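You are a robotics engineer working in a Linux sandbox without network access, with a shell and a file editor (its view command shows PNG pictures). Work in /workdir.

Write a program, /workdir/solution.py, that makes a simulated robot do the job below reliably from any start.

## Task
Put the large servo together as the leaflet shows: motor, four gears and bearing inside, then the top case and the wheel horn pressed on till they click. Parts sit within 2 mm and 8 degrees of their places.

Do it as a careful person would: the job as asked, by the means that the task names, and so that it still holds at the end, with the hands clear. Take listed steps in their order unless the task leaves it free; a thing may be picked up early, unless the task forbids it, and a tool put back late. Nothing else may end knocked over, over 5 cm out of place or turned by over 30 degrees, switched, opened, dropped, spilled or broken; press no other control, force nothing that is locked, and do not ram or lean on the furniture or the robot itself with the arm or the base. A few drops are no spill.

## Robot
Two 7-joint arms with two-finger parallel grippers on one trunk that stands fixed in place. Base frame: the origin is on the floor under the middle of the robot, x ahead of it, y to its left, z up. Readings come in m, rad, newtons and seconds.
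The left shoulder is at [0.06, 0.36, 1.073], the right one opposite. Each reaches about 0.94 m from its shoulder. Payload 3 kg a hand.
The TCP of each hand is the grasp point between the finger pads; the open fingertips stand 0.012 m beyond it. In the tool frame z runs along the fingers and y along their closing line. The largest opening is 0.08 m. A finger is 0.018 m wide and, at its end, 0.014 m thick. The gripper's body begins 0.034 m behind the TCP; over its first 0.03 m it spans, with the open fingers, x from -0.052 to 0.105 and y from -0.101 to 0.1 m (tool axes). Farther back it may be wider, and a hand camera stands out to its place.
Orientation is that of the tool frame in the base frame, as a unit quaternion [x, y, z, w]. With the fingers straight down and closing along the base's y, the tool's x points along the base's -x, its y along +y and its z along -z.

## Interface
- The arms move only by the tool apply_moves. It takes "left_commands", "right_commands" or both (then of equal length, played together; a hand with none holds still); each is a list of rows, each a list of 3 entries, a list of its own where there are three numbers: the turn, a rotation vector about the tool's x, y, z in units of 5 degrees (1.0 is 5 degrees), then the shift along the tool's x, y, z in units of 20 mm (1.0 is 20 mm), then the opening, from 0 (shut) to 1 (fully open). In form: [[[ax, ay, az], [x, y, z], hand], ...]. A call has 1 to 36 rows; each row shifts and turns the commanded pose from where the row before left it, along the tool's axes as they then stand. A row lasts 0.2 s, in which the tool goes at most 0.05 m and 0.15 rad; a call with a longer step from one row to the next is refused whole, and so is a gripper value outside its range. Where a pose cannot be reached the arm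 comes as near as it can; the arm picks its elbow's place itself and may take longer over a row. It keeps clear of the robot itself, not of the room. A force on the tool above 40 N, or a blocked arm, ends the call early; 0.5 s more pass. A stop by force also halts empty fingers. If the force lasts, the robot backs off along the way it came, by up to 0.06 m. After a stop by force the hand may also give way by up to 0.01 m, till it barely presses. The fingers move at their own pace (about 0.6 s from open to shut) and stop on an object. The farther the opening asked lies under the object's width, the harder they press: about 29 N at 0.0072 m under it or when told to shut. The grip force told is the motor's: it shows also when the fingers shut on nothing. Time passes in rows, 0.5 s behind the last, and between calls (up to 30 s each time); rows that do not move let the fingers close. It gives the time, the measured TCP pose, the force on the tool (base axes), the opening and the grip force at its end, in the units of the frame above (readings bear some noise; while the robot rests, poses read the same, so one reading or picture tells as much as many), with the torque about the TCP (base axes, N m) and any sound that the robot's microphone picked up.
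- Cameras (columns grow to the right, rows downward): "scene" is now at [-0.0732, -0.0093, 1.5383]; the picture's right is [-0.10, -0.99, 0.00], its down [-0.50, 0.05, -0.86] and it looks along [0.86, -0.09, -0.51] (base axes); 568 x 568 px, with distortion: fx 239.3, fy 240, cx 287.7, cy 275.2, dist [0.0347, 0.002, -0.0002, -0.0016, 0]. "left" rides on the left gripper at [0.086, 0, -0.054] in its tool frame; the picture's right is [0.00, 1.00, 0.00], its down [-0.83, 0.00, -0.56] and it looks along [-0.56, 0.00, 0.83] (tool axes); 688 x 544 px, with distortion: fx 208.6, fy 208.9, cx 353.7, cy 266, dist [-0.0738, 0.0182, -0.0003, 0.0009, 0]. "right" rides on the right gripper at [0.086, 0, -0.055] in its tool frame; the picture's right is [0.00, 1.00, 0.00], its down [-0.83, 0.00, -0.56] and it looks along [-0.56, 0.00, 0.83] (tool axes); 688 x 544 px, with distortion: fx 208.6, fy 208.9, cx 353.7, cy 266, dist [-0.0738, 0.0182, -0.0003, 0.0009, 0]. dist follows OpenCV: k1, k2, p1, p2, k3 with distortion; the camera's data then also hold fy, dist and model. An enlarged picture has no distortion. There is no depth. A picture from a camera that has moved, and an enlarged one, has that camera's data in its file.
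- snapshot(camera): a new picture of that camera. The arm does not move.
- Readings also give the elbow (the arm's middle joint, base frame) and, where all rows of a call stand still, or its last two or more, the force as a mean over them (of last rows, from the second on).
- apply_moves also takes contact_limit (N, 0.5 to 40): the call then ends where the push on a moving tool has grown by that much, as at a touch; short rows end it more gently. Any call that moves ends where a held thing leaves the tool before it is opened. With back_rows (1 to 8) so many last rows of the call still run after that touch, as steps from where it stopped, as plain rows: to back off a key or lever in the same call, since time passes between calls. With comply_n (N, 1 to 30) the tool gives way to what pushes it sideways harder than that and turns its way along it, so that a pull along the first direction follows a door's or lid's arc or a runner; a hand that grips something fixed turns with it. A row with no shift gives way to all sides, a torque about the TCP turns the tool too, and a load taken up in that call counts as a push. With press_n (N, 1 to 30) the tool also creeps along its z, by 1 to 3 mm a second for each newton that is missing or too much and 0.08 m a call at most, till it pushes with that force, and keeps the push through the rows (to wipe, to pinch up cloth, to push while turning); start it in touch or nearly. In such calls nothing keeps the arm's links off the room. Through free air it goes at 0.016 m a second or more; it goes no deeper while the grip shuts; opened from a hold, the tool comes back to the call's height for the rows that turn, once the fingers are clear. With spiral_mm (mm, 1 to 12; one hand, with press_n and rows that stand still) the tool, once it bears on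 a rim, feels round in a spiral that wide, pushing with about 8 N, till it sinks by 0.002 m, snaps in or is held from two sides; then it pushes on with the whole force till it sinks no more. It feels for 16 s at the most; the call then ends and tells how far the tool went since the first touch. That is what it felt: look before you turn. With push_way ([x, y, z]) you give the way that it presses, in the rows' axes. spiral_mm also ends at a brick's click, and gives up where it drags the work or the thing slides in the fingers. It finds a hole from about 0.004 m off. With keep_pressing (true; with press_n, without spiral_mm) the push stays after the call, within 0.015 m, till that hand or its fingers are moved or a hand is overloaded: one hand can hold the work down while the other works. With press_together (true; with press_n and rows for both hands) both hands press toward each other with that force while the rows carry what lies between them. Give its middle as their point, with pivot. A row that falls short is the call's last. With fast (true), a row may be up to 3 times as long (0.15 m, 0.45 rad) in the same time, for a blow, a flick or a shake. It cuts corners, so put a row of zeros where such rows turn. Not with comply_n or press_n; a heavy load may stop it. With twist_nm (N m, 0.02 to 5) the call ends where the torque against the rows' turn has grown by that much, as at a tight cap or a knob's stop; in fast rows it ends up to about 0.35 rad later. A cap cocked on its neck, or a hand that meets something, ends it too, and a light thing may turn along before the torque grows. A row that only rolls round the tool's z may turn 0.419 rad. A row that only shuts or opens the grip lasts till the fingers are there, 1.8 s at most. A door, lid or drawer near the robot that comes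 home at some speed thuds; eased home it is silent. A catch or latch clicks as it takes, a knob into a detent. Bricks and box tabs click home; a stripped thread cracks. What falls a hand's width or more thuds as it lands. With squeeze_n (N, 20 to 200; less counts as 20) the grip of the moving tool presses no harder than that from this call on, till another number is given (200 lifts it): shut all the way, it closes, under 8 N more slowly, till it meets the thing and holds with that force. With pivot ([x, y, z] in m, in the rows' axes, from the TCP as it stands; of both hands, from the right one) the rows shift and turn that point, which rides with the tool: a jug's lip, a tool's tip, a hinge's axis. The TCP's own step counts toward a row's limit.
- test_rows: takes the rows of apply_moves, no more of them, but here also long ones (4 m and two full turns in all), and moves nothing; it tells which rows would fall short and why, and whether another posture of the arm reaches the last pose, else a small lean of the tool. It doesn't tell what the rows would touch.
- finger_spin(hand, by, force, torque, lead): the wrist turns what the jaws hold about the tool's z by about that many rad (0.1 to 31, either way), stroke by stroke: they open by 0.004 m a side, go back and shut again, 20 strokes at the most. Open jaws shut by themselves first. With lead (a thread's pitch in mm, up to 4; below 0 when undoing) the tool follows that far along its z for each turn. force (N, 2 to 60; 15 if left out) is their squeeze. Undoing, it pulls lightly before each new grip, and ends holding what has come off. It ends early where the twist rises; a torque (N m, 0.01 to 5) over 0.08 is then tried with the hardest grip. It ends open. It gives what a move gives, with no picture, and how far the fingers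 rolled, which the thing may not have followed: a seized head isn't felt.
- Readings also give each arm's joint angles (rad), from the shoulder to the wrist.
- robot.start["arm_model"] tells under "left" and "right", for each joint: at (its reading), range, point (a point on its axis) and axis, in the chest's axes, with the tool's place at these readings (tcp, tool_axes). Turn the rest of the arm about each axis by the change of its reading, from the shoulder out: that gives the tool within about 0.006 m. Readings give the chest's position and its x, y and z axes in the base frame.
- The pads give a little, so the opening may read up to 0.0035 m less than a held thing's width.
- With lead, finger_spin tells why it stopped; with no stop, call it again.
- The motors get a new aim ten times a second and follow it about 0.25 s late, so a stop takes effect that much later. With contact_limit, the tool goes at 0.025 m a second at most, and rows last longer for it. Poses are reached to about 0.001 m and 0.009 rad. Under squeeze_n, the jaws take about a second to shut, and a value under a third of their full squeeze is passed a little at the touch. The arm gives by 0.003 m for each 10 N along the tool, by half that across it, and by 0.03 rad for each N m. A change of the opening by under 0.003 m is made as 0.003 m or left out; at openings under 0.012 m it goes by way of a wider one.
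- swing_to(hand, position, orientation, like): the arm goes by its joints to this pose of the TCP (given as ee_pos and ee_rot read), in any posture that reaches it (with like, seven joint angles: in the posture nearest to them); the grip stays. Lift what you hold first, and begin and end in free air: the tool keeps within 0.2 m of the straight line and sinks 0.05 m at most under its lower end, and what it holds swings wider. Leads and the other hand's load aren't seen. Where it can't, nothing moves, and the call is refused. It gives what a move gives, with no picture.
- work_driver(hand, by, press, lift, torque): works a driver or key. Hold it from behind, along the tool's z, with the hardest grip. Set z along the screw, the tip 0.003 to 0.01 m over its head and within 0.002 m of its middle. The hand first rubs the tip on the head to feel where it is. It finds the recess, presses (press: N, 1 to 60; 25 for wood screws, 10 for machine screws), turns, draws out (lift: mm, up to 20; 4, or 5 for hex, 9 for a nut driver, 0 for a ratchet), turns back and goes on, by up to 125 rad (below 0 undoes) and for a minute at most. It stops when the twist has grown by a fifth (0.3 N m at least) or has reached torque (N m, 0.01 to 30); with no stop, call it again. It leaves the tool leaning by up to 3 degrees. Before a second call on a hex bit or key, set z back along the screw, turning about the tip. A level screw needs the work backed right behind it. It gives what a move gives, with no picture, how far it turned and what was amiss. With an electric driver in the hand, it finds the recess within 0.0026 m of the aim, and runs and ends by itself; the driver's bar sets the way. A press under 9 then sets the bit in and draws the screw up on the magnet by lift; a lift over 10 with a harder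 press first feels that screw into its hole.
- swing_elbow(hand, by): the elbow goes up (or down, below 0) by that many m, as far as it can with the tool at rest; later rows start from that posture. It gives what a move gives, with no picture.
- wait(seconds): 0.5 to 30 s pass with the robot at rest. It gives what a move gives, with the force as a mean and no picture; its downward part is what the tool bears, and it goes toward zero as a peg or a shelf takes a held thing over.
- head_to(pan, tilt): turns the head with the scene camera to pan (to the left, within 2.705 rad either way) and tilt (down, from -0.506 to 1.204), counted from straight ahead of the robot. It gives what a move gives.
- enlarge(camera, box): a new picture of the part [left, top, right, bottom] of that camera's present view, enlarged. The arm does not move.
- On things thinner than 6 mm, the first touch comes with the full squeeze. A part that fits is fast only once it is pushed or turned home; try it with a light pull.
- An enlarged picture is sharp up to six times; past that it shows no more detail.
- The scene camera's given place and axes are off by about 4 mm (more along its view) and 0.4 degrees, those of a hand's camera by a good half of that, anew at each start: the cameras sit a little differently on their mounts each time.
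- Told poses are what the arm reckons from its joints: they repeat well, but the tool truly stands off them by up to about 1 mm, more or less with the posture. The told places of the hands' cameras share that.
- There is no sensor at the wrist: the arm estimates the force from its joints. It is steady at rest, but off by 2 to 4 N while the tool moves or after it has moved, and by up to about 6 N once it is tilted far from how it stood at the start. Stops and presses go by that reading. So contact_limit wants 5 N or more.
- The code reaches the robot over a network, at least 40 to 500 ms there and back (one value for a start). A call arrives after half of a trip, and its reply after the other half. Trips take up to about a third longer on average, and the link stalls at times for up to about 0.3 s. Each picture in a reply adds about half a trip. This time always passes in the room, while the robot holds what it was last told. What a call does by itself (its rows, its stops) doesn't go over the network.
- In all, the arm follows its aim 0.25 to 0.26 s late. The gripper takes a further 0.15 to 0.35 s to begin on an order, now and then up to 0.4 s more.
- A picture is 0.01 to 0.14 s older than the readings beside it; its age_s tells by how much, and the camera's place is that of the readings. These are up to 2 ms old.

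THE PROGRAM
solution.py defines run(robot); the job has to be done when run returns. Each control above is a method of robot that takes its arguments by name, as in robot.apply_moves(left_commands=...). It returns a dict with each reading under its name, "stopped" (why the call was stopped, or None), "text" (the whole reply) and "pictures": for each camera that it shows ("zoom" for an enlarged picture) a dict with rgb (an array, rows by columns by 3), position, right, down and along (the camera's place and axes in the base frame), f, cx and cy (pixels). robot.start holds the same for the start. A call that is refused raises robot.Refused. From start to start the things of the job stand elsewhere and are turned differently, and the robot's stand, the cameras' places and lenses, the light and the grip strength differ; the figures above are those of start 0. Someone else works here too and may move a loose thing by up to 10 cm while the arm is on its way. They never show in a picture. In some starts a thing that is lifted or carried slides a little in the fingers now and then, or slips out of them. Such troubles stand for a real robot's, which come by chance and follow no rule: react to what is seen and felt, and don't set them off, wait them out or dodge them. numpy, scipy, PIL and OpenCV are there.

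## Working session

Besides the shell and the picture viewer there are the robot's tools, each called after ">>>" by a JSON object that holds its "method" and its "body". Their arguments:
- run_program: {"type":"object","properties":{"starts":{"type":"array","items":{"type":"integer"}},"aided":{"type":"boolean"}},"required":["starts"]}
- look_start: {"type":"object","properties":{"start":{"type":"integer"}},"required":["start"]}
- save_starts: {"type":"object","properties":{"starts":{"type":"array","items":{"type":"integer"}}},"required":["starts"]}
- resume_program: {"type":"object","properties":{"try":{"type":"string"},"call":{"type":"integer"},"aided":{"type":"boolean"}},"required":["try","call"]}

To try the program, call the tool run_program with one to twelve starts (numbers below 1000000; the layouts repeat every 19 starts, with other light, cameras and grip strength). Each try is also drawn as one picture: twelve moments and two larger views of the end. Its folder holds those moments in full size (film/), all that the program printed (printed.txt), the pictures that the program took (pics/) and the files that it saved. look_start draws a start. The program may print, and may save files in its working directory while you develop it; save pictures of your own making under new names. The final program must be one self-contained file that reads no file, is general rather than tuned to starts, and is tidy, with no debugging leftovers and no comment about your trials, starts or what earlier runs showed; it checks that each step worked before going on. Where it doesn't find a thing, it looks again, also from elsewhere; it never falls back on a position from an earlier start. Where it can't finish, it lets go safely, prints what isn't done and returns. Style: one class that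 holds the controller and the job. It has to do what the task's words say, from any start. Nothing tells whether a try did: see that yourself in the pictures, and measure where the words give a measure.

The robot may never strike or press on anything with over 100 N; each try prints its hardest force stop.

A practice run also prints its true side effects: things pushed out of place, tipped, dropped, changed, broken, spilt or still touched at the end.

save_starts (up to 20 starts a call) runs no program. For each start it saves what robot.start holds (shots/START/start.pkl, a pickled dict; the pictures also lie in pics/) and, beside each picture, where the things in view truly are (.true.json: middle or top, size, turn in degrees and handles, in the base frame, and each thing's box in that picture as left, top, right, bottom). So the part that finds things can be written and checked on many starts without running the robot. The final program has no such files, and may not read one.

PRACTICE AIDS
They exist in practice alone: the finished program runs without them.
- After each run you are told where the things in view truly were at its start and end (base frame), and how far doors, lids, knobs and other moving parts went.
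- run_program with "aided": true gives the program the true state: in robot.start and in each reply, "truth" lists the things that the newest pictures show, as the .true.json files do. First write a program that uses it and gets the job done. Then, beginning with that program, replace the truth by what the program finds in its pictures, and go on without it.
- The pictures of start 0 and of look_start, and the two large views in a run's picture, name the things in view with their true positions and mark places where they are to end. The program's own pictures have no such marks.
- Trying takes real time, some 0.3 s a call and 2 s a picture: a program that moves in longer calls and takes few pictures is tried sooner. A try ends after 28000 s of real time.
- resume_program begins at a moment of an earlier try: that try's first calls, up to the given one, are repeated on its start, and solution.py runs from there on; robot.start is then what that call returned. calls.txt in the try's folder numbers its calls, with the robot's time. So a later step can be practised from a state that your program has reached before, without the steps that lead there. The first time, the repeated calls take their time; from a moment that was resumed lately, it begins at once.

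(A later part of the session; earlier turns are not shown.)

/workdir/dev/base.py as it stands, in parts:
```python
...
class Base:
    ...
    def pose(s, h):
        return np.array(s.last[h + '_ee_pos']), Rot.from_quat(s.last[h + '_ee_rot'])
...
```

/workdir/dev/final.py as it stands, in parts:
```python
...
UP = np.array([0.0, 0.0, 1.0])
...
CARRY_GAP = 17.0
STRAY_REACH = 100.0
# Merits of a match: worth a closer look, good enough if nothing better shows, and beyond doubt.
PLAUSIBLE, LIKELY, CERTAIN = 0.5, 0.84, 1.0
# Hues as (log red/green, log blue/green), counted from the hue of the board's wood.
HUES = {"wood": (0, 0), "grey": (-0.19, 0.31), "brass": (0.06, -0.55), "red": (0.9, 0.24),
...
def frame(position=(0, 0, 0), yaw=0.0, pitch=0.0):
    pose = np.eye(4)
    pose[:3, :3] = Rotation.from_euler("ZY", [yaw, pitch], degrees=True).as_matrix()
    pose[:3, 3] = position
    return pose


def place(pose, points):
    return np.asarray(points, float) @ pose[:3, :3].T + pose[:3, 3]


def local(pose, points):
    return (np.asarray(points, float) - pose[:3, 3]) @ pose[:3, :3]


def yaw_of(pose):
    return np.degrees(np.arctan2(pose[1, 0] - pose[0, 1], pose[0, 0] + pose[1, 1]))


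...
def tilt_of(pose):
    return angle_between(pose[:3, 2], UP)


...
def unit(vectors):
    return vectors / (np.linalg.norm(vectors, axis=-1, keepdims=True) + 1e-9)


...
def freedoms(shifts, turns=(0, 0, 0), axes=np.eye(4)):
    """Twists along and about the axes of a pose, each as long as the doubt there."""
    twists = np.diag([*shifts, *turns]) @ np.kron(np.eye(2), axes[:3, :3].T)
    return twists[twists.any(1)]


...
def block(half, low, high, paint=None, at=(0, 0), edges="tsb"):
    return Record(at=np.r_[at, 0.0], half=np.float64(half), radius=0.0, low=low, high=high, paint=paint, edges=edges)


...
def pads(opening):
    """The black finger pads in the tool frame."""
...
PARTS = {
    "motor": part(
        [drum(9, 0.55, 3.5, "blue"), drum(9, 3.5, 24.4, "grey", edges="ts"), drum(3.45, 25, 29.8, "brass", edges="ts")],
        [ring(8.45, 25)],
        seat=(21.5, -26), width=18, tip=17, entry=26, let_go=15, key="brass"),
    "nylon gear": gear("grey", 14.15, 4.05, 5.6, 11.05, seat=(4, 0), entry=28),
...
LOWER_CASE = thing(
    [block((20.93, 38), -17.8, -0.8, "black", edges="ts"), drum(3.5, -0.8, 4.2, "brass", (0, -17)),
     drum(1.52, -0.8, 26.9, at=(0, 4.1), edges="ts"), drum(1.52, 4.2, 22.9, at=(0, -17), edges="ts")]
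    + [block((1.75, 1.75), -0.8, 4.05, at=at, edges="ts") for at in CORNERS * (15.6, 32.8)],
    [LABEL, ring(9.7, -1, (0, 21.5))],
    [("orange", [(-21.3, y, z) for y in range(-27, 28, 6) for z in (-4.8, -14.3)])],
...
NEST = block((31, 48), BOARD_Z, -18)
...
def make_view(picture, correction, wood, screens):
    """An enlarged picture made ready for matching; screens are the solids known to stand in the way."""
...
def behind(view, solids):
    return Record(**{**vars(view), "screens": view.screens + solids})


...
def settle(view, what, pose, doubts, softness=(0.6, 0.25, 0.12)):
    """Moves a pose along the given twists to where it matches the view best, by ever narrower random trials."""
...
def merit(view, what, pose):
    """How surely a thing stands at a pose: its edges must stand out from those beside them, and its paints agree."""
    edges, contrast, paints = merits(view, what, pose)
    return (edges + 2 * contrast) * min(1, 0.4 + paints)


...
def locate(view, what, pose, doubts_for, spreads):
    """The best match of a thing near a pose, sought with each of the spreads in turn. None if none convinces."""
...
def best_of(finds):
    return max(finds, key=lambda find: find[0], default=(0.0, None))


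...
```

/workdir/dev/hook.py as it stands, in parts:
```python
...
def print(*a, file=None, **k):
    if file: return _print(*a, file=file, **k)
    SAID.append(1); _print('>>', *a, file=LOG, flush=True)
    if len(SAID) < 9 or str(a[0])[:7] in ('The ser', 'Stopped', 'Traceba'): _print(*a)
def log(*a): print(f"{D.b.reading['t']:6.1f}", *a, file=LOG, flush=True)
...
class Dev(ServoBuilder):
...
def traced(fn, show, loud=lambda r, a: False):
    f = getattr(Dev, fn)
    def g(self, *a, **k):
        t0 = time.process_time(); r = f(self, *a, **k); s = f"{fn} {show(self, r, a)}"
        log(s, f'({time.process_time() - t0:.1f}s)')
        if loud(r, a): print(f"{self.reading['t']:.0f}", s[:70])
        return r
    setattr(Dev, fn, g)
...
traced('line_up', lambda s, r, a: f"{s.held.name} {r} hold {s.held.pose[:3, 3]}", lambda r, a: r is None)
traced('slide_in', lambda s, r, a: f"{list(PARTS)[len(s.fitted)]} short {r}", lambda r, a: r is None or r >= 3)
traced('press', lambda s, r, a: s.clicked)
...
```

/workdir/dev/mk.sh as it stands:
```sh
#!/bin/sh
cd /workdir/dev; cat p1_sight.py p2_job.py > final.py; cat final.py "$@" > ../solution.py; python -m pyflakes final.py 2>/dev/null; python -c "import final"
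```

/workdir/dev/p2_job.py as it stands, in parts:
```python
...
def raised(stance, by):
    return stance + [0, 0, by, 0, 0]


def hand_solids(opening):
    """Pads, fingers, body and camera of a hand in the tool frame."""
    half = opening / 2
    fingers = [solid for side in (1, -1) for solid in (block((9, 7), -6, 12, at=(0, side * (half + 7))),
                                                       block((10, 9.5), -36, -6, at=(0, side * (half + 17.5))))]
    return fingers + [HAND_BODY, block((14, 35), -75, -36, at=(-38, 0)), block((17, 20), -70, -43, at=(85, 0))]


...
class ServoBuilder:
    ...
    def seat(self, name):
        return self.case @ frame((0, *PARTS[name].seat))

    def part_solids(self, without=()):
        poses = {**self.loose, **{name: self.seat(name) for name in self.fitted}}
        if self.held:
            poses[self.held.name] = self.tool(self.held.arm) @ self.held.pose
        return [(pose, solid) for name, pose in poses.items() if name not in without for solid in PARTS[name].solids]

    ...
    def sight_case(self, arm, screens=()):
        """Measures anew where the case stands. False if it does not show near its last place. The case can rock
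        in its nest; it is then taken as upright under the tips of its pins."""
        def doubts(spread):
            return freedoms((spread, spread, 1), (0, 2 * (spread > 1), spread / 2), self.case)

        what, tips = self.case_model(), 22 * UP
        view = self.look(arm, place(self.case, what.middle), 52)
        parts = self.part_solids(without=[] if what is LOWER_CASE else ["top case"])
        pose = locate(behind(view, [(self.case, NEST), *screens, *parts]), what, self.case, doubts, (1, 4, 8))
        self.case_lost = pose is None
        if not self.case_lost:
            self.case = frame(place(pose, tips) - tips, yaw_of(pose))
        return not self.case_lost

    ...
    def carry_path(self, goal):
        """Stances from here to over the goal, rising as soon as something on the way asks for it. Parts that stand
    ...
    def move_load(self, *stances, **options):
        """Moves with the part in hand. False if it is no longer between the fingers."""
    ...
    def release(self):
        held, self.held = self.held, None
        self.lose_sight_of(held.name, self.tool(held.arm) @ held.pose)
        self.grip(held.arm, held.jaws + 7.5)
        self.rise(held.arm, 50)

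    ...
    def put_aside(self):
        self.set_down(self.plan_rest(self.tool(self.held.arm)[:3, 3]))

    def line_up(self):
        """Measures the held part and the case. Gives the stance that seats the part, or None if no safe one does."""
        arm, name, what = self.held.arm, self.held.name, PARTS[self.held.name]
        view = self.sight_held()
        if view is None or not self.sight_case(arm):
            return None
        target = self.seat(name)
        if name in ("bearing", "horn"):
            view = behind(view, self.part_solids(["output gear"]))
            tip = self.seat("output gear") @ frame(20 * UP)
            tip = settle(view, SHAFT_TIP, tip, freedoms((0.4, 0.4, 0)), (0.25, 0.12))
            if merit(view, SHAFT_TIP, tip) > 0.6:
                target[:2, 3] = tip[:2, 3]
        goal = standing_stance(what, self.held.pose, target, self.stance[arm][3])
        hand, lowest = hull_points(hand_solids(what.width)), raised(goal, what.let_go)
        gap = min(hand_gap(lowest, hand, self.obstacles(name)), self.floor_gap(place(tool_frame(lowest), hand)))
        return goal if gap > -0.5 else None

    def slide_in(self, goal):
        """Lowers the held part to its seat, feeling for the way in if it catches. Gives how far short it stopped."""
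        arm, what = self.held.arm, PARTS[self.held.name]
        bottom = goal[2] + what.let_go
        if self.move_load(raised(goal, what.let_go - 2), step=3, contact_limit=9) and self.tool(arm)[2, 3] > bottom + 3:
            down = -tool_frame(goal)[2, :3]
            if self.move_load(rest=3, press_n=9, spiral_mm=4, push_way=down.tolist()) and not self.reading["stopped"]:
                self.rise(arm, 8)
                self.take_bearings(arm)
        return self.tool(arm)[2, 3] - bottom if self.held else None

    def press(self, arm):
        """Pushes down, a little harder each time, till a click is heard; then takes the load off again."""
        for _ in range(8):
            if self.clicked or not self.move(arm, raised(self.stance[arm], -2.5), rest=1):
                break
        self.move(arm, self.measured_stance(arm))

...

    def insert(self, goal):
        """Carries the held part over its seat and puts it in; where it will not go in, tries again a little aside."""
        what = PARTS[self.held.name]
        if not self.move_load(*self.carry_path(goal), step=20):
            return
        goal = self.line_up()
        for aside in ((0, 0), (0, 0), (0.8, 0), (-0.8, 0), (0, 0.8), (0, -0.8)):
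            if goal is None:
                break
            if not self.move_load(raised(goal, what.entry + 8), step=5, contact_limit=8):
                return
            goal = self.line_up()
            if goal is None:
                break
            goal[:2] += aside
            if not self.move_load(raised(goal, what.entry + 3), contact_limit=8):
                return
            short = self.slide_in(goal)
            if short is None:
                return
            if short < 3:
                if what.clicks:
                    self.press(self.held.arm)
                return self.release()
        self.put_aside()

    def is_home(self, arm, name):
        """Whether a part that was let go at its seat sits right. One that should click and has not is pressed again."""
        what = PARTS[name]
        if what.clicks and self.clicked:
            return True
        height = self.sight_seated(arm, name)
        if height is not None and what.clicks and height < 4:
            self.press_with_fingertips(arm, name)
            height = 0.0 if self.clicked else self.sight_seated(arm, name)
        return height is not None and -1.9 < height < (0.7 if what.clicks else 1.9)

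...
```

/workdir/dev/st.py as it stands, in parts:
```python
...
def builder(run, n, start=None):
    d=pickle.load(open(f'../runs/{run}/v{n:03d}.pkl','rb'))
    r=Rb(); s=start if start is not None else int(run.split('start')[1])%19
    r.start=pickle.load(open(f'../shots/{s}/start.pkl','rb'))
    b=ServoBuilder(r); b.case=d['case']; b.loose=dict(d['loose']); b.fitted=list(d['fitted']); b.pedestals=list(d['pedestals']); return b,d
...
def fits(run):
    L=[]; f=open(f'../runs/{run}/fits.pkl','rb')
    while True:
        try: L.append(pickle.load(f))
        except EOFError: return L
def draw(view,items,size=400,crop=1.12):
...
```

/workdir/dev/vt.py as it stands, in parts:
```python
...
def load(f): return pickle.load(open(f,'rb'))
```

View /tmp/a.png

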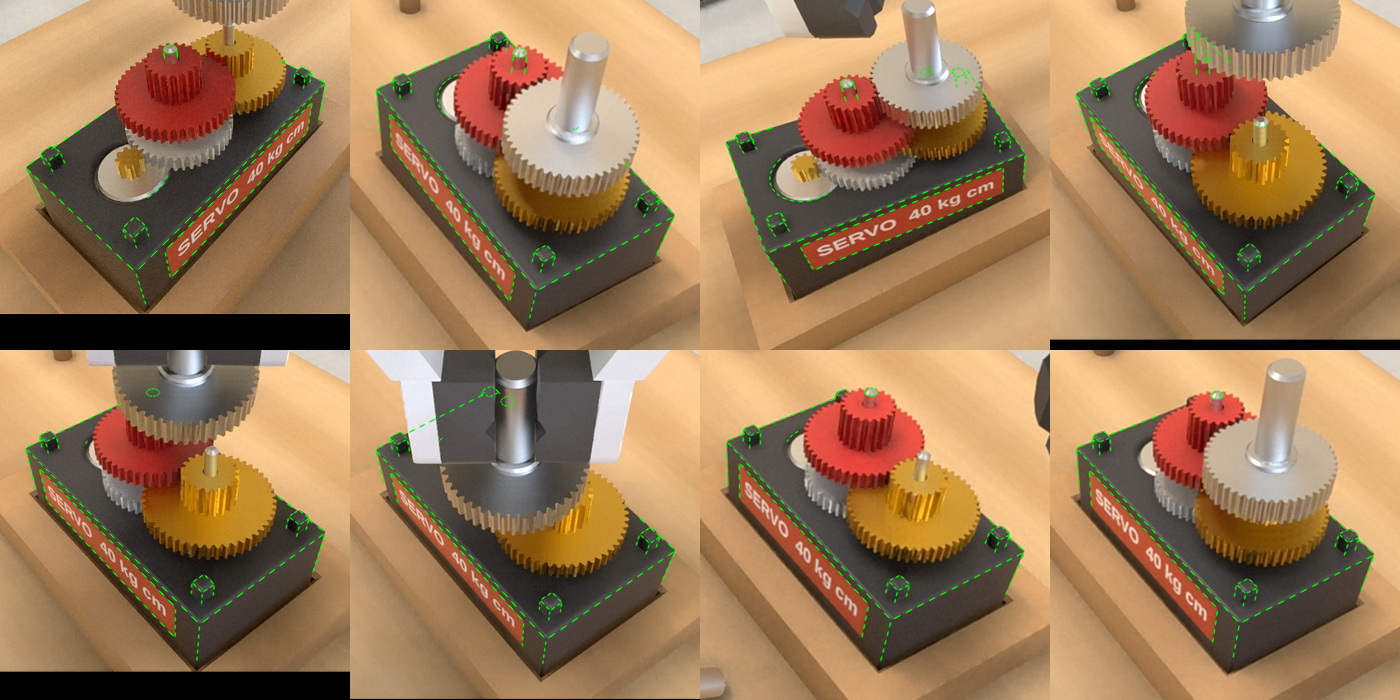

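```bash
cd /workdir/dev; cat > t47.py <<'EOF'
from st import *
import json
b, d = builder('031_start102', 125, start=102 % 19)
name = 'output gear'; what = PARTS[name]
ref = [f for f in fits('031_start102') if f['n'] == 125][0]['pose']; hold = np.linalg.inv(d['tool']) @ ref
st = pickle.load(open('../shots/7/start.pkl', 'rb'))
J = json.load(open('../runs/027_start102/pics/000_right.json')); print(J.keys())
def campose(j): 
    p = np.eye(4); p[:3, :3] = np.array([j['right'], j['down'], j['along']]).T; p[:3, 3] = 1000 * np.array(j['position']); return p
mount = np.linalg.inv(d['tool']) @ campose(d['pic'])
ims = []
for n in (257, 262, 272, 282, 292, 302, 312):
    j = json.load(open(f'../runs/027_start102/pics/{n:03d}_zoom.json')); j['rgb'] = cv2.imread(f'../runs/027_start102/pics/{n:03d}_zoom.png')[..., ::-1]
    tool = campose(j) @ np.linalg.inv(mount)
    v0 = make_view(j, 0, d['wood'], []); pp = settle(v0, pads(6.5), tool, freedoms((3, 3, 3)), (1.0, 0.4, 0.15))
    if n == 257: corr = -local(tool, pp[:3, 3]); print('corr', corr); hold = np.linalg.inv(tool) @ frame(place(tool, hold[:3, 3]))
    v = make_view(j, tool[:3, :3] @ corr, d['wood'], [(tool, s) for s in hand_solids(6.5)[:5]]); v.rgb = j['rgb']
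    fs = []
    for s in (0.7, 1.5, 3, 7):
        p = settle(v, what, tool @ hold, freedoms((s, 0.4, s), (1, 2 * s, 0), tool), (1.2, 0.6, 0.25, 0.12)[(s < 2) + (s < 5):]); fs.append((merit(v, what, p) - 0.015 * s, p))
    h = lambda p: np.r_[(np.linalg.inv(tool) @ p)[[0, 2], 3], np.degrees(np.arctan2(*(np.linalg.inv(tool) @ p)[[0, 2], 2] * [1, -1]))]
    print(n, 'pitch', round(np.degrees(np.arcsin(tool[2, 0]))), [(round(q, 2), h(p)) for q, p in fs])
    q, p = best_of(fs); hold = np.linalg.inv(tool) @ p
    ims.append(draw(v, [(what, p)], 350, 1.3))
ims.append(0 * ims[0]); cv2.imwrite('/tmp/a.png', np.vstack([np.hstack(ims[:4]), np.hstack(ims[4:])]))
EOF
python t47.py | sed 's/np.float64//g; s/array//g'
```

```text
dict_keys(['position', 'right', 'down', 'along', 'f', 'cx', 'cy', 'fy', 'dist', 'model', 'age_s'])
corr [2.6  2.53 0.02]
257 pitch -8 [((1.24), ([ 1.98, 25.65, -7.55])), ((1.22), ([ 1.86, 25.82, -7.74])), ((1.22), ([ 1.79, 24.98, -4.89])), ((1.16), ([ 1.8 , 24.98, -4.88]))]
262 pitch -6 [((1.31), ([ 1.8 , 25.52, -6.57])), ((1.29), ([ 1.86, 25.17, -5.63])), ((1.26), ([ 1.89, 25.12, -5.54])), ((1.2), ([ 1.89, 25.1 , -5.46]))]
272 pitch -7 [((1.21), ([-3.11, 26.22, -0.09])), ((1.42), ([-3.46, 25.28,  6.46])), ((1.4), ([-3.43, 25.13,  6.89])), ((1.34), ([-3.45, 25.13,  6.94]))]
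282 pitch 4 [((1.47), ([-3.52, 24.87,  6.73])), ((1.46), ([-3.49, 24.77,  6.97])), ((1.44), ([-3.48, 24.76,  6.98])), ((1.38), ([-3.47, 24.74,  7.01]))]
292 pitch 5 [((1.43), ([-5.27, 24.58, 10.62])), ((1.43), ([-5.27, 24.44, 11.04])), ((1.4), ([-5.25, 24.4 , 11.12])), ((1.35), ([-5.25, 24.39, 11.17]))]
302 pitch 5 [((1.44), ([-5.84, 24.31, 12.41])), ((1.44), ([-5.81, 24.22, 12.61])), ((1.41), ([-5.81, 24.19, 12.71])), ((1.35), ([-5.82, 24.21, 12.69]))]
312 pitch 6 [((1.46), ([-6.24, 24.17, 13.48])), ((1.44), ([-6.22, 24.12, 13.6 ])), ((1.42), ([-6.2 , 24.09, 13.64])), ((1.37), ([-6.21, 24.11, 13.61]))]
```

View /tmp/a.png

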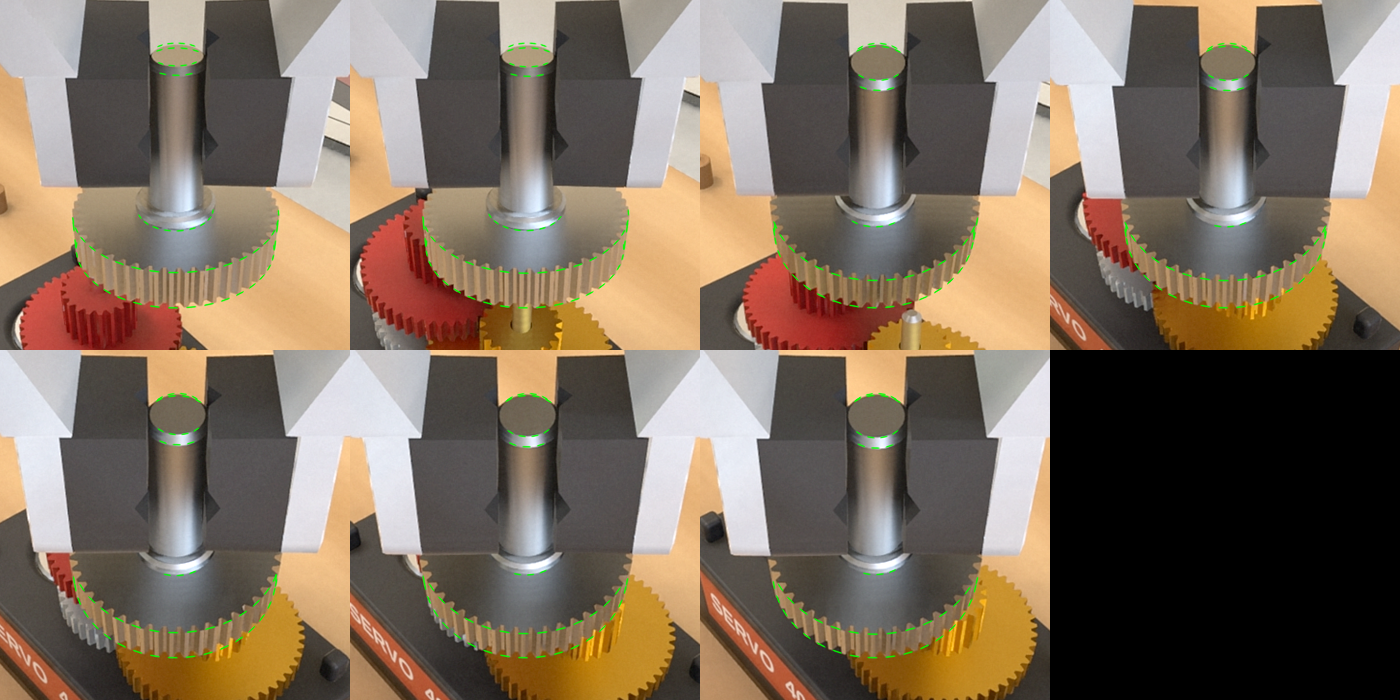

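```bash
cd /workdir/dev; grep -h " survey " ../runs/031_start102/log.txt | cut -c1-120; cat > t48.py <<'EOF'
from st import *
import json
b, d = builder('031_start102', 125, start=102 % 19)
name = 'output gear'; what = PARTS[name]
def campose(j): 
    p = np.eye(4); p[:3, :3] = np.array([j['right'], j['down'], j['along']]).T; p[:3, 3] = 1000 * np.array(j['position']); return p
mount = np.linalg.inv(d['tool']) @ campose(d['pic'])
ERR = {'left': d['tool'][:3, :3].T @ d['corr']}
dr = pickle.load(open('../runs/031_start102/v010.pkl', 'rb')); assert dr['arm'] == 'right'; ERR['right'] = dr['tool'][:3, :3].T @ dr['corr']; print(ERR)
HOLD = {231: (1.9, 25, -14), 259: (1.8, 25.5, -6.5), 264: (1.8, 25.5, -6.5), 274: (-3.4, 25.2, 6.5), 284: (-3.5, 24.8, 7), 294: (-5.3, 24.5, 11), 304: (-5.8, 24.2, 12.6), 314: (-6.2, 24.1, 13.6)}
variants = {'now': lambda s, c: freedoms((s, s, 1), (0, 2 * (s > 1), s / 2), c),
            'z+tilt': lambda s, c: freedoms((s, s, max(1, s / 2)), (2 * (s > 1), 2 * (s > 1), s / 2), c),
            'z+tilt2': lambda s, c: freedoms((s, s, (s + 1) / 2), ((s - 1) / 2, (s - 1) / 2, s / 2), c)}
for key, doubts in variants.items():
    print(key); b.case = d['case']
    for n, (hx, hz, tilt) in HOLD.items():
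        j = json.load(open(f'../runs/027_start102/pics/{n:03d}_zoom.json')); j['rgb'] = cv2.imread(f'../runs/027_start102/pics/{n:03d}_zoom.png')[..., ::-1]
        tool = campose(j) @ np.linalg.inv(mount); arm = 'left' if n == 231 else 'right'
        v = make_view(j, tool[:3, :3] @ ERR[arm], d['wood'] if arm == 'left' else dr['wood'], [(tool, s) for s in hand_solids(6.5)[:5]])
        held = tool @ frame((hx, 0, hz), 0, 180 - tilt)
        vv = behind(v, b.part_solids() + [(held, s) for s in what.solids] + [(b.case, NEST)])
        c0 = b.case; pose = locate(vv, LOWER_CASE, c0, lambda s: doubts(s, c0), (1, 4, 8))
        if pose is None: print(n, None); continue
        b.case = frame(place(pose, 22 * UP) - 22 * UP, yaw_of(pose))
        print(' ', n, f'{merit(vv, LOWER_CASE, pose):.2f}', pose[:3, 3], np.degrees(pose[:2, 2]), f'{yaw_of(pose):.1f}', '->', b.case[:3, 3])
EOF
python t48.py
```

```text
 132.9 survey {'left': array([ 1.64,  0.88, -0.83]), 'right': array([ 3.35,  2.23, -0.3 ])} missing [] {'top case': [631
{'left': array([ 1.64,  0.88, -0.83]), 'right': array([ 3.35,  2.23, -0.3 ])}
now
  231 1.28 [776.53   9.47 786.7 ] [0. 0.] -0.2 -> [776.53   9.47 786.7 ]
  259 0.82 [775.61   8.21 786.31] [0. 0.] -1.4 -> [775.61   8.21 786.31]
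  264 0.79 [775.59   8.05 786.59] [0. 0.] -1.7 -> [775.59   8.05 786.59]
  274 1.25 [776.1   10.56 785.94] [0. 0.] -0.3 -> [776.1   10.56 785.94]
  284 1.21 [776.15  10.64 785.78] [0. 0.] -0.2 -> [776.15  10.64 785.78]
  294 1.20 [776.14  10.44 785.71] [0. 0.] -0.2 -> [776.14  10.44 785.71]
  304 1.19 [775.99  10.29 785.75] [0. 0.] -0.2 -> [775.99  10.29 785.75]
  314 1.15 [776.27  10.67 785.84] [0. 0.] -0.1 -> [776.27  10.67 785.84]
z+tilt
  231 1.28 [776.53   9.47 786.7 ] [0. 0.] -0.2 -> [776.53   9.47 786.7 ]
  259 1.31 [773.95   7.26 790.31] [-3.07 -5.61] -0.3 -> [772.77   5.11 790.18]
  264 1.26 [773.74   7.03 790.88] [-3.14 -5.56] -0.4 -> [772.54   4.9  790.75]
  274 1.25 [776.07  10.6  785.91] [-0.17  0.16] -0.1 -> [776.01  10.67 785.91]
  284 1.21 [776.14  10.64 785.79] [0. 0.] -0.2 -> [776.14  10.64 785.79]
  294 1.20 [776.15  10.44 785.71] [0. 0.] -0.2 -> [776.15  10.44 785.71]
  304 1.19 [775.99  10.29 785.75] [0. 0.] -0.2 -> [775.99  10.29 785.75]
  314 1.16 [776.27  10.67 785.84] [0. 0.] -0.1 -> [776.27  10.67 785.84]
z+tilt2
  231 1.28 [776.53   9.47 786.7 ] [0. 0.] -0.2 -> [776.53   9.47 786.7 ]
  259 1.30 [773.93   7.23 790.36] [-2.96 -5.54] -0.3 -> [772.79   5.1  790.22]
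  264 1.25 [773.73   7.01 790.91] [-2.98 -5.48] -0.4 -> [772.58   4.91 790.78]
  274 1.25 [776.09  10.61 785.89] [-0.15  0.16] -0.1 -> [776.03  10.68 785.89]
  284 1.21 [776.14  10.64 785.79] [0. 0.] -0.2 -> [776.14  10.64 785.79]
  294 1.20 [776.14  10.44 785.72] [0. 0.] -0.2 -> [776.14  10.44 785.72]
  304 1.19 [775.99  10.29 785.75] [0. 0.] -0.2 -> [775.99  10.29 785.75]
  314 1.15 [776.27  10.67 785.84] [0. 0.] -0.1 -> [776.27  10.67 785.84]
```

```bash
cd /workdir/dev; cat >> t48.py <<'EOF'
for n, (hx, hz, tilt) in HOLD.items():
    j = json.load(open(f'../runs/027_start102/pics/{n:03d}_zoom.json')); tool = campose(j) @ np.linalg.inv(mount)
    foot = place(tool, (hx, 0, hz)); x = unit(tool[:3, 0] * [1, 1, 0])
    e = foot - np.array([776.1, 10.5 - 17, 785.8 + 17]); print(n, tool[:3, 3], 'foot', e, 'tool', np.array([e @ x, e @ np.cross(x, UP)]), 'yaw', np.degrees(np.arctan2(-tool[0, 1], tool[1, 1])).round(1), 'roll', np.degrees(tool[2, 1]).round(2))
EOF
sed -i 's/^for key, doubts in variants.items():/for key, doubts in []:/' t48.py; python t48.py
```

```text
{'left': array([ 1.64,  0.88, -0.83]), 'right': array([ 3.35,  2.23, -0.3 ])}
231 [774.71  -7.54 845.02] foot [ 1.44 -4.34 17.52] tool [-4.26 -1.65] yaw -50.4 roll 0.16
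259 [775.55  -7.96 855.85] foot [ 0.64 -0.05 27.56] tool [-0.37 -0.52] yaw 50.4 roll -0.04
264 [774.94  -8.85 844.24] foot [-0.43 -1.63 15.9 ] tool [ 1.52 -0.71] yaw 50.4 roll -0.22
274 [772.28  -0.82 844.22] foot [ 0.46 10.62 16.84] tool [-8.46  6.43] yaw 50.2 roll -0.32
284 [769.74  -7.23 837.88] foot [-5.16  0.57 10.1 ] tool [2.88 4.32] yaw 50.0 roll -0.18
294 [766.75  -7.34 836.95] foot [-7.33  1.71  9.3 ] tool [3.35 6.74] yaw 50.4 roll 0.15
304 [763.98  -5.43 836.74] foot [-9.87  3.79  9.31] tool [ 3.19 10.08] yaw 51.4 roll -0.14
314 [762.18  -4.92 836.7 ] foot [-11.69   4.54   9.3 ] tool [ 3.45 12.05] yaw 52.8 roll 0.04
```

```bash
cd /workdir/dev; python - <<'EOF'
def sub(fn, pairs):
    s = open(fn).read()
    for a, b in pairs:
        assert s.count(a) == 1, (fn, a, s.count(a))
        s = s.replace(a, b)
    open(fn, 'w').write(s)
s = open('p2_job.py').read()
old_slide = s[s.index('    def slide_in(self, goal):'):s.index('    def press(self, arm):')]
old_insert = s[s.index('    def insert(self, goal):'):s.index('    def is_home(self, arm, name):')]
sub('p2_job.py', [
(old_slide, '''    def slide_in(self, goal):
        """Lowers the held part to its seat; True once it is there. A rim that stops the part also draws it toward
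        the way in, so it goes on from where it stopped. If it stays caught, it is lifted off again."""
        arm, what = self.held.arm, PARTS[self.held.name]
        bottom = goal[2] + what.let_go
        for _ in range(3):
            if not self.move_load(at_height(self.stance[arm], bottom - 2), step=3, contact_limit=9):
                return False
            if self.tool(arm)[2, 3] < bottom + 3:
                return True
        self.move_load(at_height(self.stance[arm], goal[2] + what.entry + 8), step=5)
        return False

'''),
(old_insert, '''    def insert(self, goal):
        """Carries the held part over its seat and puts it in; where it will not go in, tries again a little aside.
        Ends with the hand empty."""
        what = PARTS[self.held.name]
        goal = self.line_up() if self.move_load(*self.carry_path(goal), step=20) else None
        for aside in ((0, 0), (0, 0), (1.2, 0), (-1.2, 0), (0, 1), (0, -1), (2.4, 0), (-2.4, 0)):
            hovers = goal is not None and self.move_load(raised(goal, what.entry + 8), step=5, contact_limit=8)
            goal = self.line_up() if hovers else None
            if goal is None:
                break
            goal[:3] = place(frame(goal[:3], goal[3]), (*aside, 0))
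            if self.move_load(raised(goal, what.entry + 3), contact_limit=8) and self.slide_in(goal):
                if what.clicks:
                    self.press(self.held.arm)
                self.release()
            if not self.held:
                break
        if self.held:
            self.put_aside()

'''),
('''def hand_solids(opening):
''', '''def at_height(stance, height):
    return raised(stance, height - stance[2])


def hand_solids(opening):
'''),
('''        target = self.seat(name)
        if name in ("bearing", "horn"):
''', '''        target = self.seat(name)
        target[:2, 3] += SIGHT_BIAS * unit(self.tool(arm)[:2, 0])
        if name in ("bearing", "horn"):
'''),
('''        """Measures anew where the case stands. False if it does not show near its last place. The case can rock
        in its nest; it is then taken as upright under the tips of its pins."""
        def doubts(spread):
            return freedoms((spread, spread, 1), (0, 2 * (spread > 1), spread / 2), self.case)
''', '''        """Measures anew where the case stands. False if it does not show near its last place. The case can stick
        askew in its nest; it is then taken as upright under the tips of its pins, for the next push to level it."""
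        def doubts(spread):
            tilt = 2 * (spread > 1)
            return freedoms((spread, spread, max(1, spread / 2)), (tilt, tilt, spread / 2), self.case)
'''),
('''            self.case = frame(place(pose, tips) - tips, yaw_of(pose))
''', '''            height = pose[2, 3] if tilt_of(pose) < 2 else self.case[2, 3]
            self.case = frame([*place(pose, tips)[:2], height], yaw_of(pose))
'''),
])
sub('p1_sight.py', [
('''STRAY_REACH = 100.0
''', '''STRAY_REACH = 100.0
# A hand's camera shows the case this much farther off than a part held right over it.
SIGHT_BIAS = 0.6
'''),
])
sub('hook.py', [
('''traced('slide_in', lambda s, r, a: f"{list(PARTS)[len(s.fitted)]} short {r}", lambda r, a: r is None or r >= 3)''',
 '''traced('slide_in', lambda s, r, a: f"{list(PARTS)[len(s.fitted)]} in {r}", lambda r, a: not r)'''),
])
EOF
cat > bias2.py <<'EOF'

D.pecks = []
_si = Dev.slide_in
def slide_in(self, goal):
    name = self.held.name; what = PARTS[name]; arm = self.held.arm
    ok = _si(self, goal)
    if ok:
        case, hold, n = self.case, self.held.pose, D.n
        g = self.line_up()
        if g is not None:
            e = self.tool(arm)[:3, 3] - raised(g, what.let_go)[:3]; x = unit(self.tool(arm)[:3, 0] * [1, 1, 0])
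            log('BIAS', name, np.array([e @ x, e @ np.cross(x, UP), e[2]]), 'dcase', (self.case - case)[:3, 3])
    return ok
Dev.slide_in = slide_in
EOF
./mk.sh hook.py bias2.py; python unused.py; awk 'length($0) > 120' final.py
```

```text
undefined? pixels {'view', 'poses'}
undefined? doubts {'self'}
undefined? doubts {'tool', 'spin'}
[]
```

>>> {"method": "run_program", "body": {"starts": [102,2,8,101], "aided": true}}

```text
start 102: the program ran to its end; ended at 523 s after 300 calls; force stops 0; side effects: none; picture: runs/032_start102/film.png
truly, at the start (base frame, m): servo motor middle [0.858, -0.159, 0.767], turned 132.0 degrees; nylon gear middle [0.815, 0.225, 0.766], turned -90.0 degrees; brass gear middle [0.705, 0.14, 0.766], turned -90.0 degrees; alloy gear middle [0.815, 0.135, 0.767], turned -90.0 degrees; output gear middle [0.705, 0.23, 0.774], turned -90.0 degrees; ball bearing middle [0.705, -0.105, 0.764], turned -90.0 degrees; servo top case middle [0.631, -0.214, 0.77], turned 160.0 degrees; wheel horn middle [0.762, -0.276, 0.759], turned -141.0 degrees; gear grease jar middle [0.64, 0.37, 0.769], turned -90.0 degrees; canopy polish bottle middle [0.715, 0.37, 0.789], turned -90.0 degrees; bearing oil bottle middle [0.79, 0.37, 0.78], turned -90.0 degrees; lower servo case middle [0.775, 0.01, 0.783], turned -90.0 degrees; servo building board middle [0.755, 0.01, 0.754], turned -90.0 degrees; folded teal t-shirt middle [0.688, -0.435, 0.771], turned -89.0 degrees; red towel middle [0.73, 0.537, 0.763], its own corners [[0.682, 0.52, 0.745], [0.672, 0.455, 0.746], [0.792, 0.552, 0.745], [0.777, 0.639, 0.752]], 21% lying open; folded teal t-shirt middle [0.697, -0.442, 0.75], turned -91.0 degrees
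truly, at the end (base frame, m): servo motor middle [0.776, 0.032, 0.775], turned -157.0 degrees; nylon gear middle [0.776, 0.014, 0.791], turned -160.0 degrees; brass gear middle [0.776, -0.006, 0.797], turned -130.0 degrees; alloy gear middle [0.776, 0.014, 0.803], turned -149.0 degrees; output gear middle [0.776, -0.006, 0.817], turned -179.0 degrees; ball bearing middle [0.776, -0.006, 0.814], turned -60.0 degrees; servo top case middle [0.776, 0.011, 0.804], turned -90.0 degrees; wheel horn middle [0.776, -0.006, 0.83], turned -45.0 degrees; gear grease jar middle [0.64, 0.37, 0.769], turned -90.0 degrees; folded teal t-shirt middle [0.688, -0.435, 0.771], turned -89.0 degrees; canopy polish bottle middle [0.715, 0.37, 0.789], turned -90.0 degrees; folded teal t-shirt middle [0.697, -0.442, 0.75], turned -91.0 degrees; red towel middle [0.73, 0.537, 0.763], its own corners [[0.682, 0.52, 0.745], [0.672, 0.455, 0.746], [0.792, 0.552, 0.745], [0.777, 0.639, 0.752]], 21% lying open; bearing oil bottle middle [0.79, 0.37, 0.78], turned -90.0 degrees; caddy middle [0.745, 0.535, 0.756], turned -90.0 degrees
176 line_up motor None hold [ 9.99 -0.82 29.04]
The servo is assembled.

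start 2: the program ran to its end; ended at 502 s after 301 calls; force stops 0; side effects: none; picture: runs/032_start2/film.png
truly, at the start (base frame, m): servo motor middle [0.659, -0.153, 0.767], turned 147.0 degrees; nylon gear middle [0.815, 0.175, 0.766], turned -90.0 degrees; brass gear middle [0.705, 0.09, 0.766], turned -90.0 degrees; alloy gear middle [0.815, 0.085, 0.767], turned -90.0 degrees; output gear middle [0.705, 0.18, 0.774], turned -90.0 degrees; ball bearing middle [0.705, -0.155, 0.764], turned -90.0 degrees; servo top case middle [0.868, -0.248, 0.77], turned -123.0 degrees; wheel horn middle [0.673, -0.267, 0.759], turned -132.0 degrees; gear grease jar middle [0.64, 0.32, 0.769], turned -90.0 degrees; canopy polish bottle middle [0.715, 0.32, 0.789], turned -90.0 degrees; lower servo case middle [0.775, -0.04, 0.783], turned -90.0 degrees; servo building board middle [0.755, -0.04, 0.754], turned -90.0 degrees; folded teal t-shirt middle [0.688, -0.485, 0.771], turned -89.0 degrees
truly, at the end (base frame, m): servo motor middle [0.775, -0.019, 0.775], turned -152.0 degrees; nylon gear middle [0.775, -0.036, 0.791], turned 172.0 degrees; brass gear middle [0.776, -0.057, 0.797], turned -37.0 degrees; alloy gear middle [0.775, -0.036, 0.803], turned -141.0 degrees; output gear middle [0.775, -0.057, 0.817], turned -100.0 degrees; ball bearing middle [0.776, -0.057, 0.814], turned -59.0 degrees; servo top case middle [0.775, -0.04, 0.804], turned -90.0 degrees; wheel horn middle [0.775, -0.057, 0.83], turned -45.0 degrees; gear grease jar middle [0.64, 0.32, 0.769], turned -90.0 degrees; folded teal t-shirt middle [0.688, -0.485, 0.771], turned -89.0 degrees; canopy polish bottle middle [0.715, 0.32, 0.789], turned -90.0 degrees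; folded teal t-shirt middle [0.697, -0.492, 0.75], turned -91.0 degrees; red towel middle [0.73, 0.487, 0.763], its own corners [[0.682, 0.47, 0.745], [0.672, 0.405, 0.746], [0.792, 0.502, 0.745], [0.777, 0.589, 0.752]], 21% lying open; caddy middle [0.745, 0.485, 0.756], turned -90.0 degrees; bearing oil bottle middle [0.79, 0.32, 0.78], turned -90.0 degrees
171 line_up motor None hold [ 6.98  0.76 30.2 ]
The servo is assembled.

start 8: the program ran to its end; ended at 524 s after 321 calls; force stops 0; side effects: none; picture: runs/032_start8/film.png
truly, at the start (base frame, m): servo motor middle [0.697, -0.015, 0.767], turned -57.0 degrees; nylon gear middle [0.815, 0.225, 0.766], turned -90.0 degrees; brass gear middle [0.705, 0.14, 0.766], turned -90.0 degrees; alloy gear middle [0.815, 0.135, 0.767], turned -90.0 degrees; output gear middle [0.705, 0.23, 0.774], turned -90.0 degrees; ball bearing middle [0.705, -0.105, 0.764], turned -90.0 degrees; servo top case middle [0.813, -0.249, 0.77], turned -25.0 degrees; wheel horn middle [0.614, -0.192, 0.759], turned -38.0 degrees; gear grease jar middle [0.64, 0.37, 0.769], turned -90.0 degrees; canopy polish bottle middle [0.715, 0.37, 0.789], turned -90.0 degrees; folded teal t-shirt middle [0.688, -0.435, 0.771], turned -89.0 degrees; bearing oil bottle middle [0.79, 0.37, 0.78], turned -90.0 degrees; folded teal t-shirt middle [0.697, -0.442, 0.75], turned -91.0 degrees
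truly, at the end (base frame, m): servo motor middle [0.776, 0.031, 0.775], turned -5.0 degrees; nylon gear middle [0.776, 0.014, 0.791], turned -160.0 degrees; brass gear middle [0.776, -0.007, 0.797], turned -126.0 degrees; alloy gear middle [0.776, 0.014, 0.803], turned -159.0 degrees; output gear middle [0.776, -0.007, 0.817], turned -179.0 degrees; ball bearing middle [0.776, -0.007, 0.814], turned -60.0 degrees; servo top case middle [0.776, 0.01, 0.804], turned -90.0 degrees; wheel horn middle [0.776, -0.007, 0.83], turned -45.0 degrees; gear grease jar middle [0.64, 0.37, 0.769], turned -90.0 degrees; folded teal t-shirt middle [0.688, -0.435, 0.771], turned -89.0 degrees; canopy polish bottle middle [0.715, 0.37, 0.789], turned -90.0 degrees; folded teal t-shirt middle [0.697, -0.442, 0.75], turned -91.0 degrees; red towel middle [0.73, 0.537, 0.763], its own corners [[0.682, 0.52, 0.745], [0.672, 0.455, 0.746], [0.792, 0.552, 0.745], [0.777, 0.639, 0.752]], 21% lying open; bearing oil bottle middle [0.79, 0.37, 0.78], turned -90.0 degrees; caddy middle [0.745, 0.535, 0.756], turned -90.0 degrees
141 pick motor False right cost 7 pick [696. -16. 784.  30. -20.] put [776
176 seek motor True [713.  78. 752.] tilt 0
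214 line_up motor None hold [10.5   0.52 28.87]
The servo is assembled.

start 101: the program ran to its end; ended at 525 s after 315 calls; force stops 0; side effects: none; picture: runs/032_start101/film.png
truly, at the start (base frame, m): servo motor middle [0.754, 0.215, 0.767], turned -93.0 degrees; nylon gear middle [0.815, 0.225, 0.766], turned -90.0 degrees; brass gear middle [0.705, 0.14, 0.766], turned -90.0 degrees; alloy gear middle [0.815, 0.135, 0.767], turned -90.0 degrees; output gear middle [0.705, 0.23, 0.774], turned -90.0 degrees; ball bearing middle [0.705, -0.105, 0.764], turned -90.0 degrees; servo top case middle [0.612, -0.228, 0.77], turned -80.0 degrees; wheel horn middle [0.76, -0.251, 0.759], turned 135.0 degrees; canopy polish bottle middle [0.715, 0.37, 0.789], turned -90.0 degrees; gear grease jar middle [0.64, 0.37, 0.769], turned -90.0 degrees; bearing oil bottle middle [0.79, 0.37, 0.78], turned -90.0 degrees; red towel middle [0.73, 0.537, 0.763], its own corners [[0.682, 0.52, 0.745], [0.672, 0.455, 0.746], [0.792, 0.552, 0.745], [0.777, 0.639, 0.752]], 21% lying open; lower servo case middle [0.775, 0.01, 0.783], turned -90.0 degrees; servo building board middle [0.755, 0.01, 0.754], turned -90.0 degrees; caddy middle [0.745, 0.535, 0.756], turned -90.0 degrees; folded teal t-shirt middle [0.688, -0.435, 0.771], turned -89.0 degrees
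truly, at the end (base frame, m): servo motor middle [0.776, 0.031, 0.775], turned -163.0 degrees; nylon gear middle [0.776, 0.014, 0.791], turned 179.0 degrees; brass gear middle [0.776, -0.007, 0.797], turned -129.0 degrees; alloy gear middle [0.775, 0.014, 0.803], turned -154.0 degrees; output gear middle [0.776, -0.007, 0.817], turned -179.0 degrees; ball bearing middle [0.775, -0.007, 0.814], turned -62.0 degrees; servo top case middle [0.776, 0.01, 0.804], turned -90.0 degrees; wheel horn middle [0.776, -0.007, 0.83], turned -135.0 degrees; gear grease jar middle [0.64, 0.37, 0.769], turned -90.0 degrees; folded teal t-shirt middle [0.688, -0.435, 0.771], turned -89.0 degrees; canopy polish bottle middle [0.715, 0.37, 0.789], turned -90.0 degrees; folded teal t-shirt middle [0.697, -0.442, 0.75], turned -91.0 degrees; red towel middle [0.73, 0.537, 0.763], its own corners [[0.682, 0.52, 0.745], [0.672, 0.455, 0.746], [0.792, 0.552, 0.745], [0.777, 0.639, 0.752]], 21% lying open; bearing oil bottle middle [0.79, 0.37, 0.78], turned -90.0 degrees; caddy middle [0.745, 0.535, 0.756], turned -90.0 degrees
129 pick motor False left cost 8 pick [754. 214. 784.   0. -27.] put [775.
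154 seek motor True [771. 142. 752.] tilt 0
188 line_up motor None hold [13.93 -0.19 29.37]
The servo is assembled.
```

```bash
cd /workdir/runs; grep -h BIAS 032*/log.txt | cut -c8- | sort -s -k2,2; for f in 032*/log.txt; do echo $f; grep -E "  stop |slide_in|sight_seated [a-z ]+ [-0-9N]| press " $f | grep -v "tilt" | sed 's/stopped in row/r/; s/the force on the tool changed.*short/short/' | cut -c1-100 | awk '{printf "%s |", $0} /slide_in/ {print ""}' | sed 's/  */ /g' | grep stop; done; grep -h "sight_held motor" 032_start2/log.txt | tail -4 | cut -c1-150
```

```text
BIAS alloy gear [-0.11  0.01  0.06] dcase [-0.08 -0.28  0.2 ]
BIAS alloy gear [-0.24  0.18 -0.01] dcase [-0.02  0.12  0.31]
BIAS alloy gear [-0.16  0.38  0.14] dcase [ 0.17 -0.39  0.42]
BIAS alloy gear [-0.    0.39  0.11] dcase [ 0.08  0.   -0.1 ]
BIAS bearing [-1.21 -0.06 -0.06] dcase [0.48 0.03 0.21]
BIAS bearing [-0.68 -0.3   0.31] dcase [-0.02  0.19 -0.25]
BIAS bearing [-1.24  0.04  0.07] dcase [0.26 0.23 0.14]
BIAS bearing [-0.91  0.19  0.21] dcase [0.44 0.03 0.02]
BIAS brass gear [-0.98  0.03 -0.02] dcase [0.42 0.11 0.05]
BIAS brass gear [-0.53  0.43  0.04] dcase [0.1  0.04 0.03]
BIAS brass gear [-0.54 -0.43 -0.02] dcase [-0.03  0.04  0.14]
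BIAS brass gear [-0.98  0.02 -0.06] dcase [-0.26  0.05  0.07]
BIAS horn [-1.06  0.33  2.01] dcase [-0.09  0.04 -0.02]
BIAS horn [-1.31 -0.33  2.19] dcase [ 0.15 -0.4  -0.13]
BIAS horn [-1.13  0.02  2.23] dcase [ 0.3  -0.13 -0.07]
BIAS horn [-1.21  0.54  2.06] dcase [ 0.19  0.04 -0.42]
BIAS nylon gear [0.4  0.23 0.45] dcase [ 0.19 -0.01 -0.2 ]
BIAS nylon gear [-0.26  0.45 -0.09] dcase [-0.08  0.08  0.05]
BIAS nylon gear [-0.3   0.31 -0.33] dcase [ 0.18 -0.31  0.34]
BIAS nylon gear [-0.47  0.43 -0.27] dcase [ 0.02 -0.02  0.04]
BIAS output gear [-0.64 -0.18 -0.45] dcase [-0.05 -0.    0.05]
BIAS output gear [-1.84 -0.13 -0.77] dcase [-0.04 -0.11  0.24]
BIAS output gear [ 0.35  0.15 -0.24] dcase [-0.02  0.3   0.24]
BIAS output gear [-1.   -0.3  -0.54] dcase [-0.   -0.1   0.34]
BIAS top case [ 0.3  -0.03  1.28] dcase [ 0.04  0.02 -0.08]
BIAS top case [ 0.13 -0.2  -1.45] dcase [-0.29  0.96  1.42]
BIAS top case [ 1.25  0.14 -3.56] dcase [0.22 1.14 3.31]
BIAS top case [ 0.25 -0.4   1.89] dcase [ 0.02 -0.22 -0.06]
032_start101/log.txt
 415.8 sight_seated bearing 0.9474620387363757 (1.2s) | 456.9 stop r 10 (left hand): short [ 0.08 -0.39 -3.23] [0.6 0.6 1.4] | 456.9 slide_in top case in True (0.0s) |
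032_start102/log.txt
 368.1 sight_seated output gear 0.14040430520401515 (1.5s) | 404.2 stop r 5 (right hand): short [ -0.52 -0.19 -21.7 ] [ 0.3 -0.6 0.7] | 406.9 stop r 8 (right hand): short [ 0.9 0.3 -2.4] [-0.9 -1.5 1.2] | 406.9 slide_in bearing in True (0.0s) |
032_start2/log.txt
032_start8/log.txt
 431.5 sight_seated bearing 1.0644524863763536 (1.3s) | 464.8 stop r 10 (right hand): short [-0.25 0.24 -3.91] [-1.4 1.9 0.6] | 464.8 slide_in top case in True (0.0s) |
 171.2     23 sight_held motor 0.56 [0.45 0.17 0.3 ] [775.45 -19.21 773.82] yaw 59.8 tilt 0.5
 171.2     23 sight_held motor 0.56 [0.46 0.17 0.3 ] [774.96 -21.26 774.34] yaw 59.9 tilt 0.7
 171.2     23 sight_held motor 0.56 [0.46 0.17 0.3 ] [774.96 -21.27 774.36] yaw 59.9 tilt 0.6
 171.2     23 sight_held motor 0.45 [0.41 0.11 0.31] [781.13  15.38 765.75] yaw 60.2 tilt 17.7
```

```bash
cd /workdir/dev; cat > force_off.py <<'EOF'

D.off = {}; D.rng = np.random.default_rng(int(time.time()))
_lu = Dev.line_up
def line_up(self):
    name = self.held.name; g = _lu(self)
    if name not in D.off:
        a, r = D.rng.uniform(0, 2 * np.pi), D.rng.uniform(1.3, 2.2); D.off[name] = r * np.array([np.cos(a), np.sin(a), 0]); log('OFFSET', name, D.off[name])
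    if g is not None: g[:3] = place(frame(g[:3], g[3]), D.off[name])
    return g
Dev.line_up = line_up
_rel = Dev.release
def release(self):
    D.off[self.held.name] = np.zeros(3); return _rel(self)
Dev.release = release
EOF
./mk.sh hook.py force_off.py
```

```text
(no output)
```

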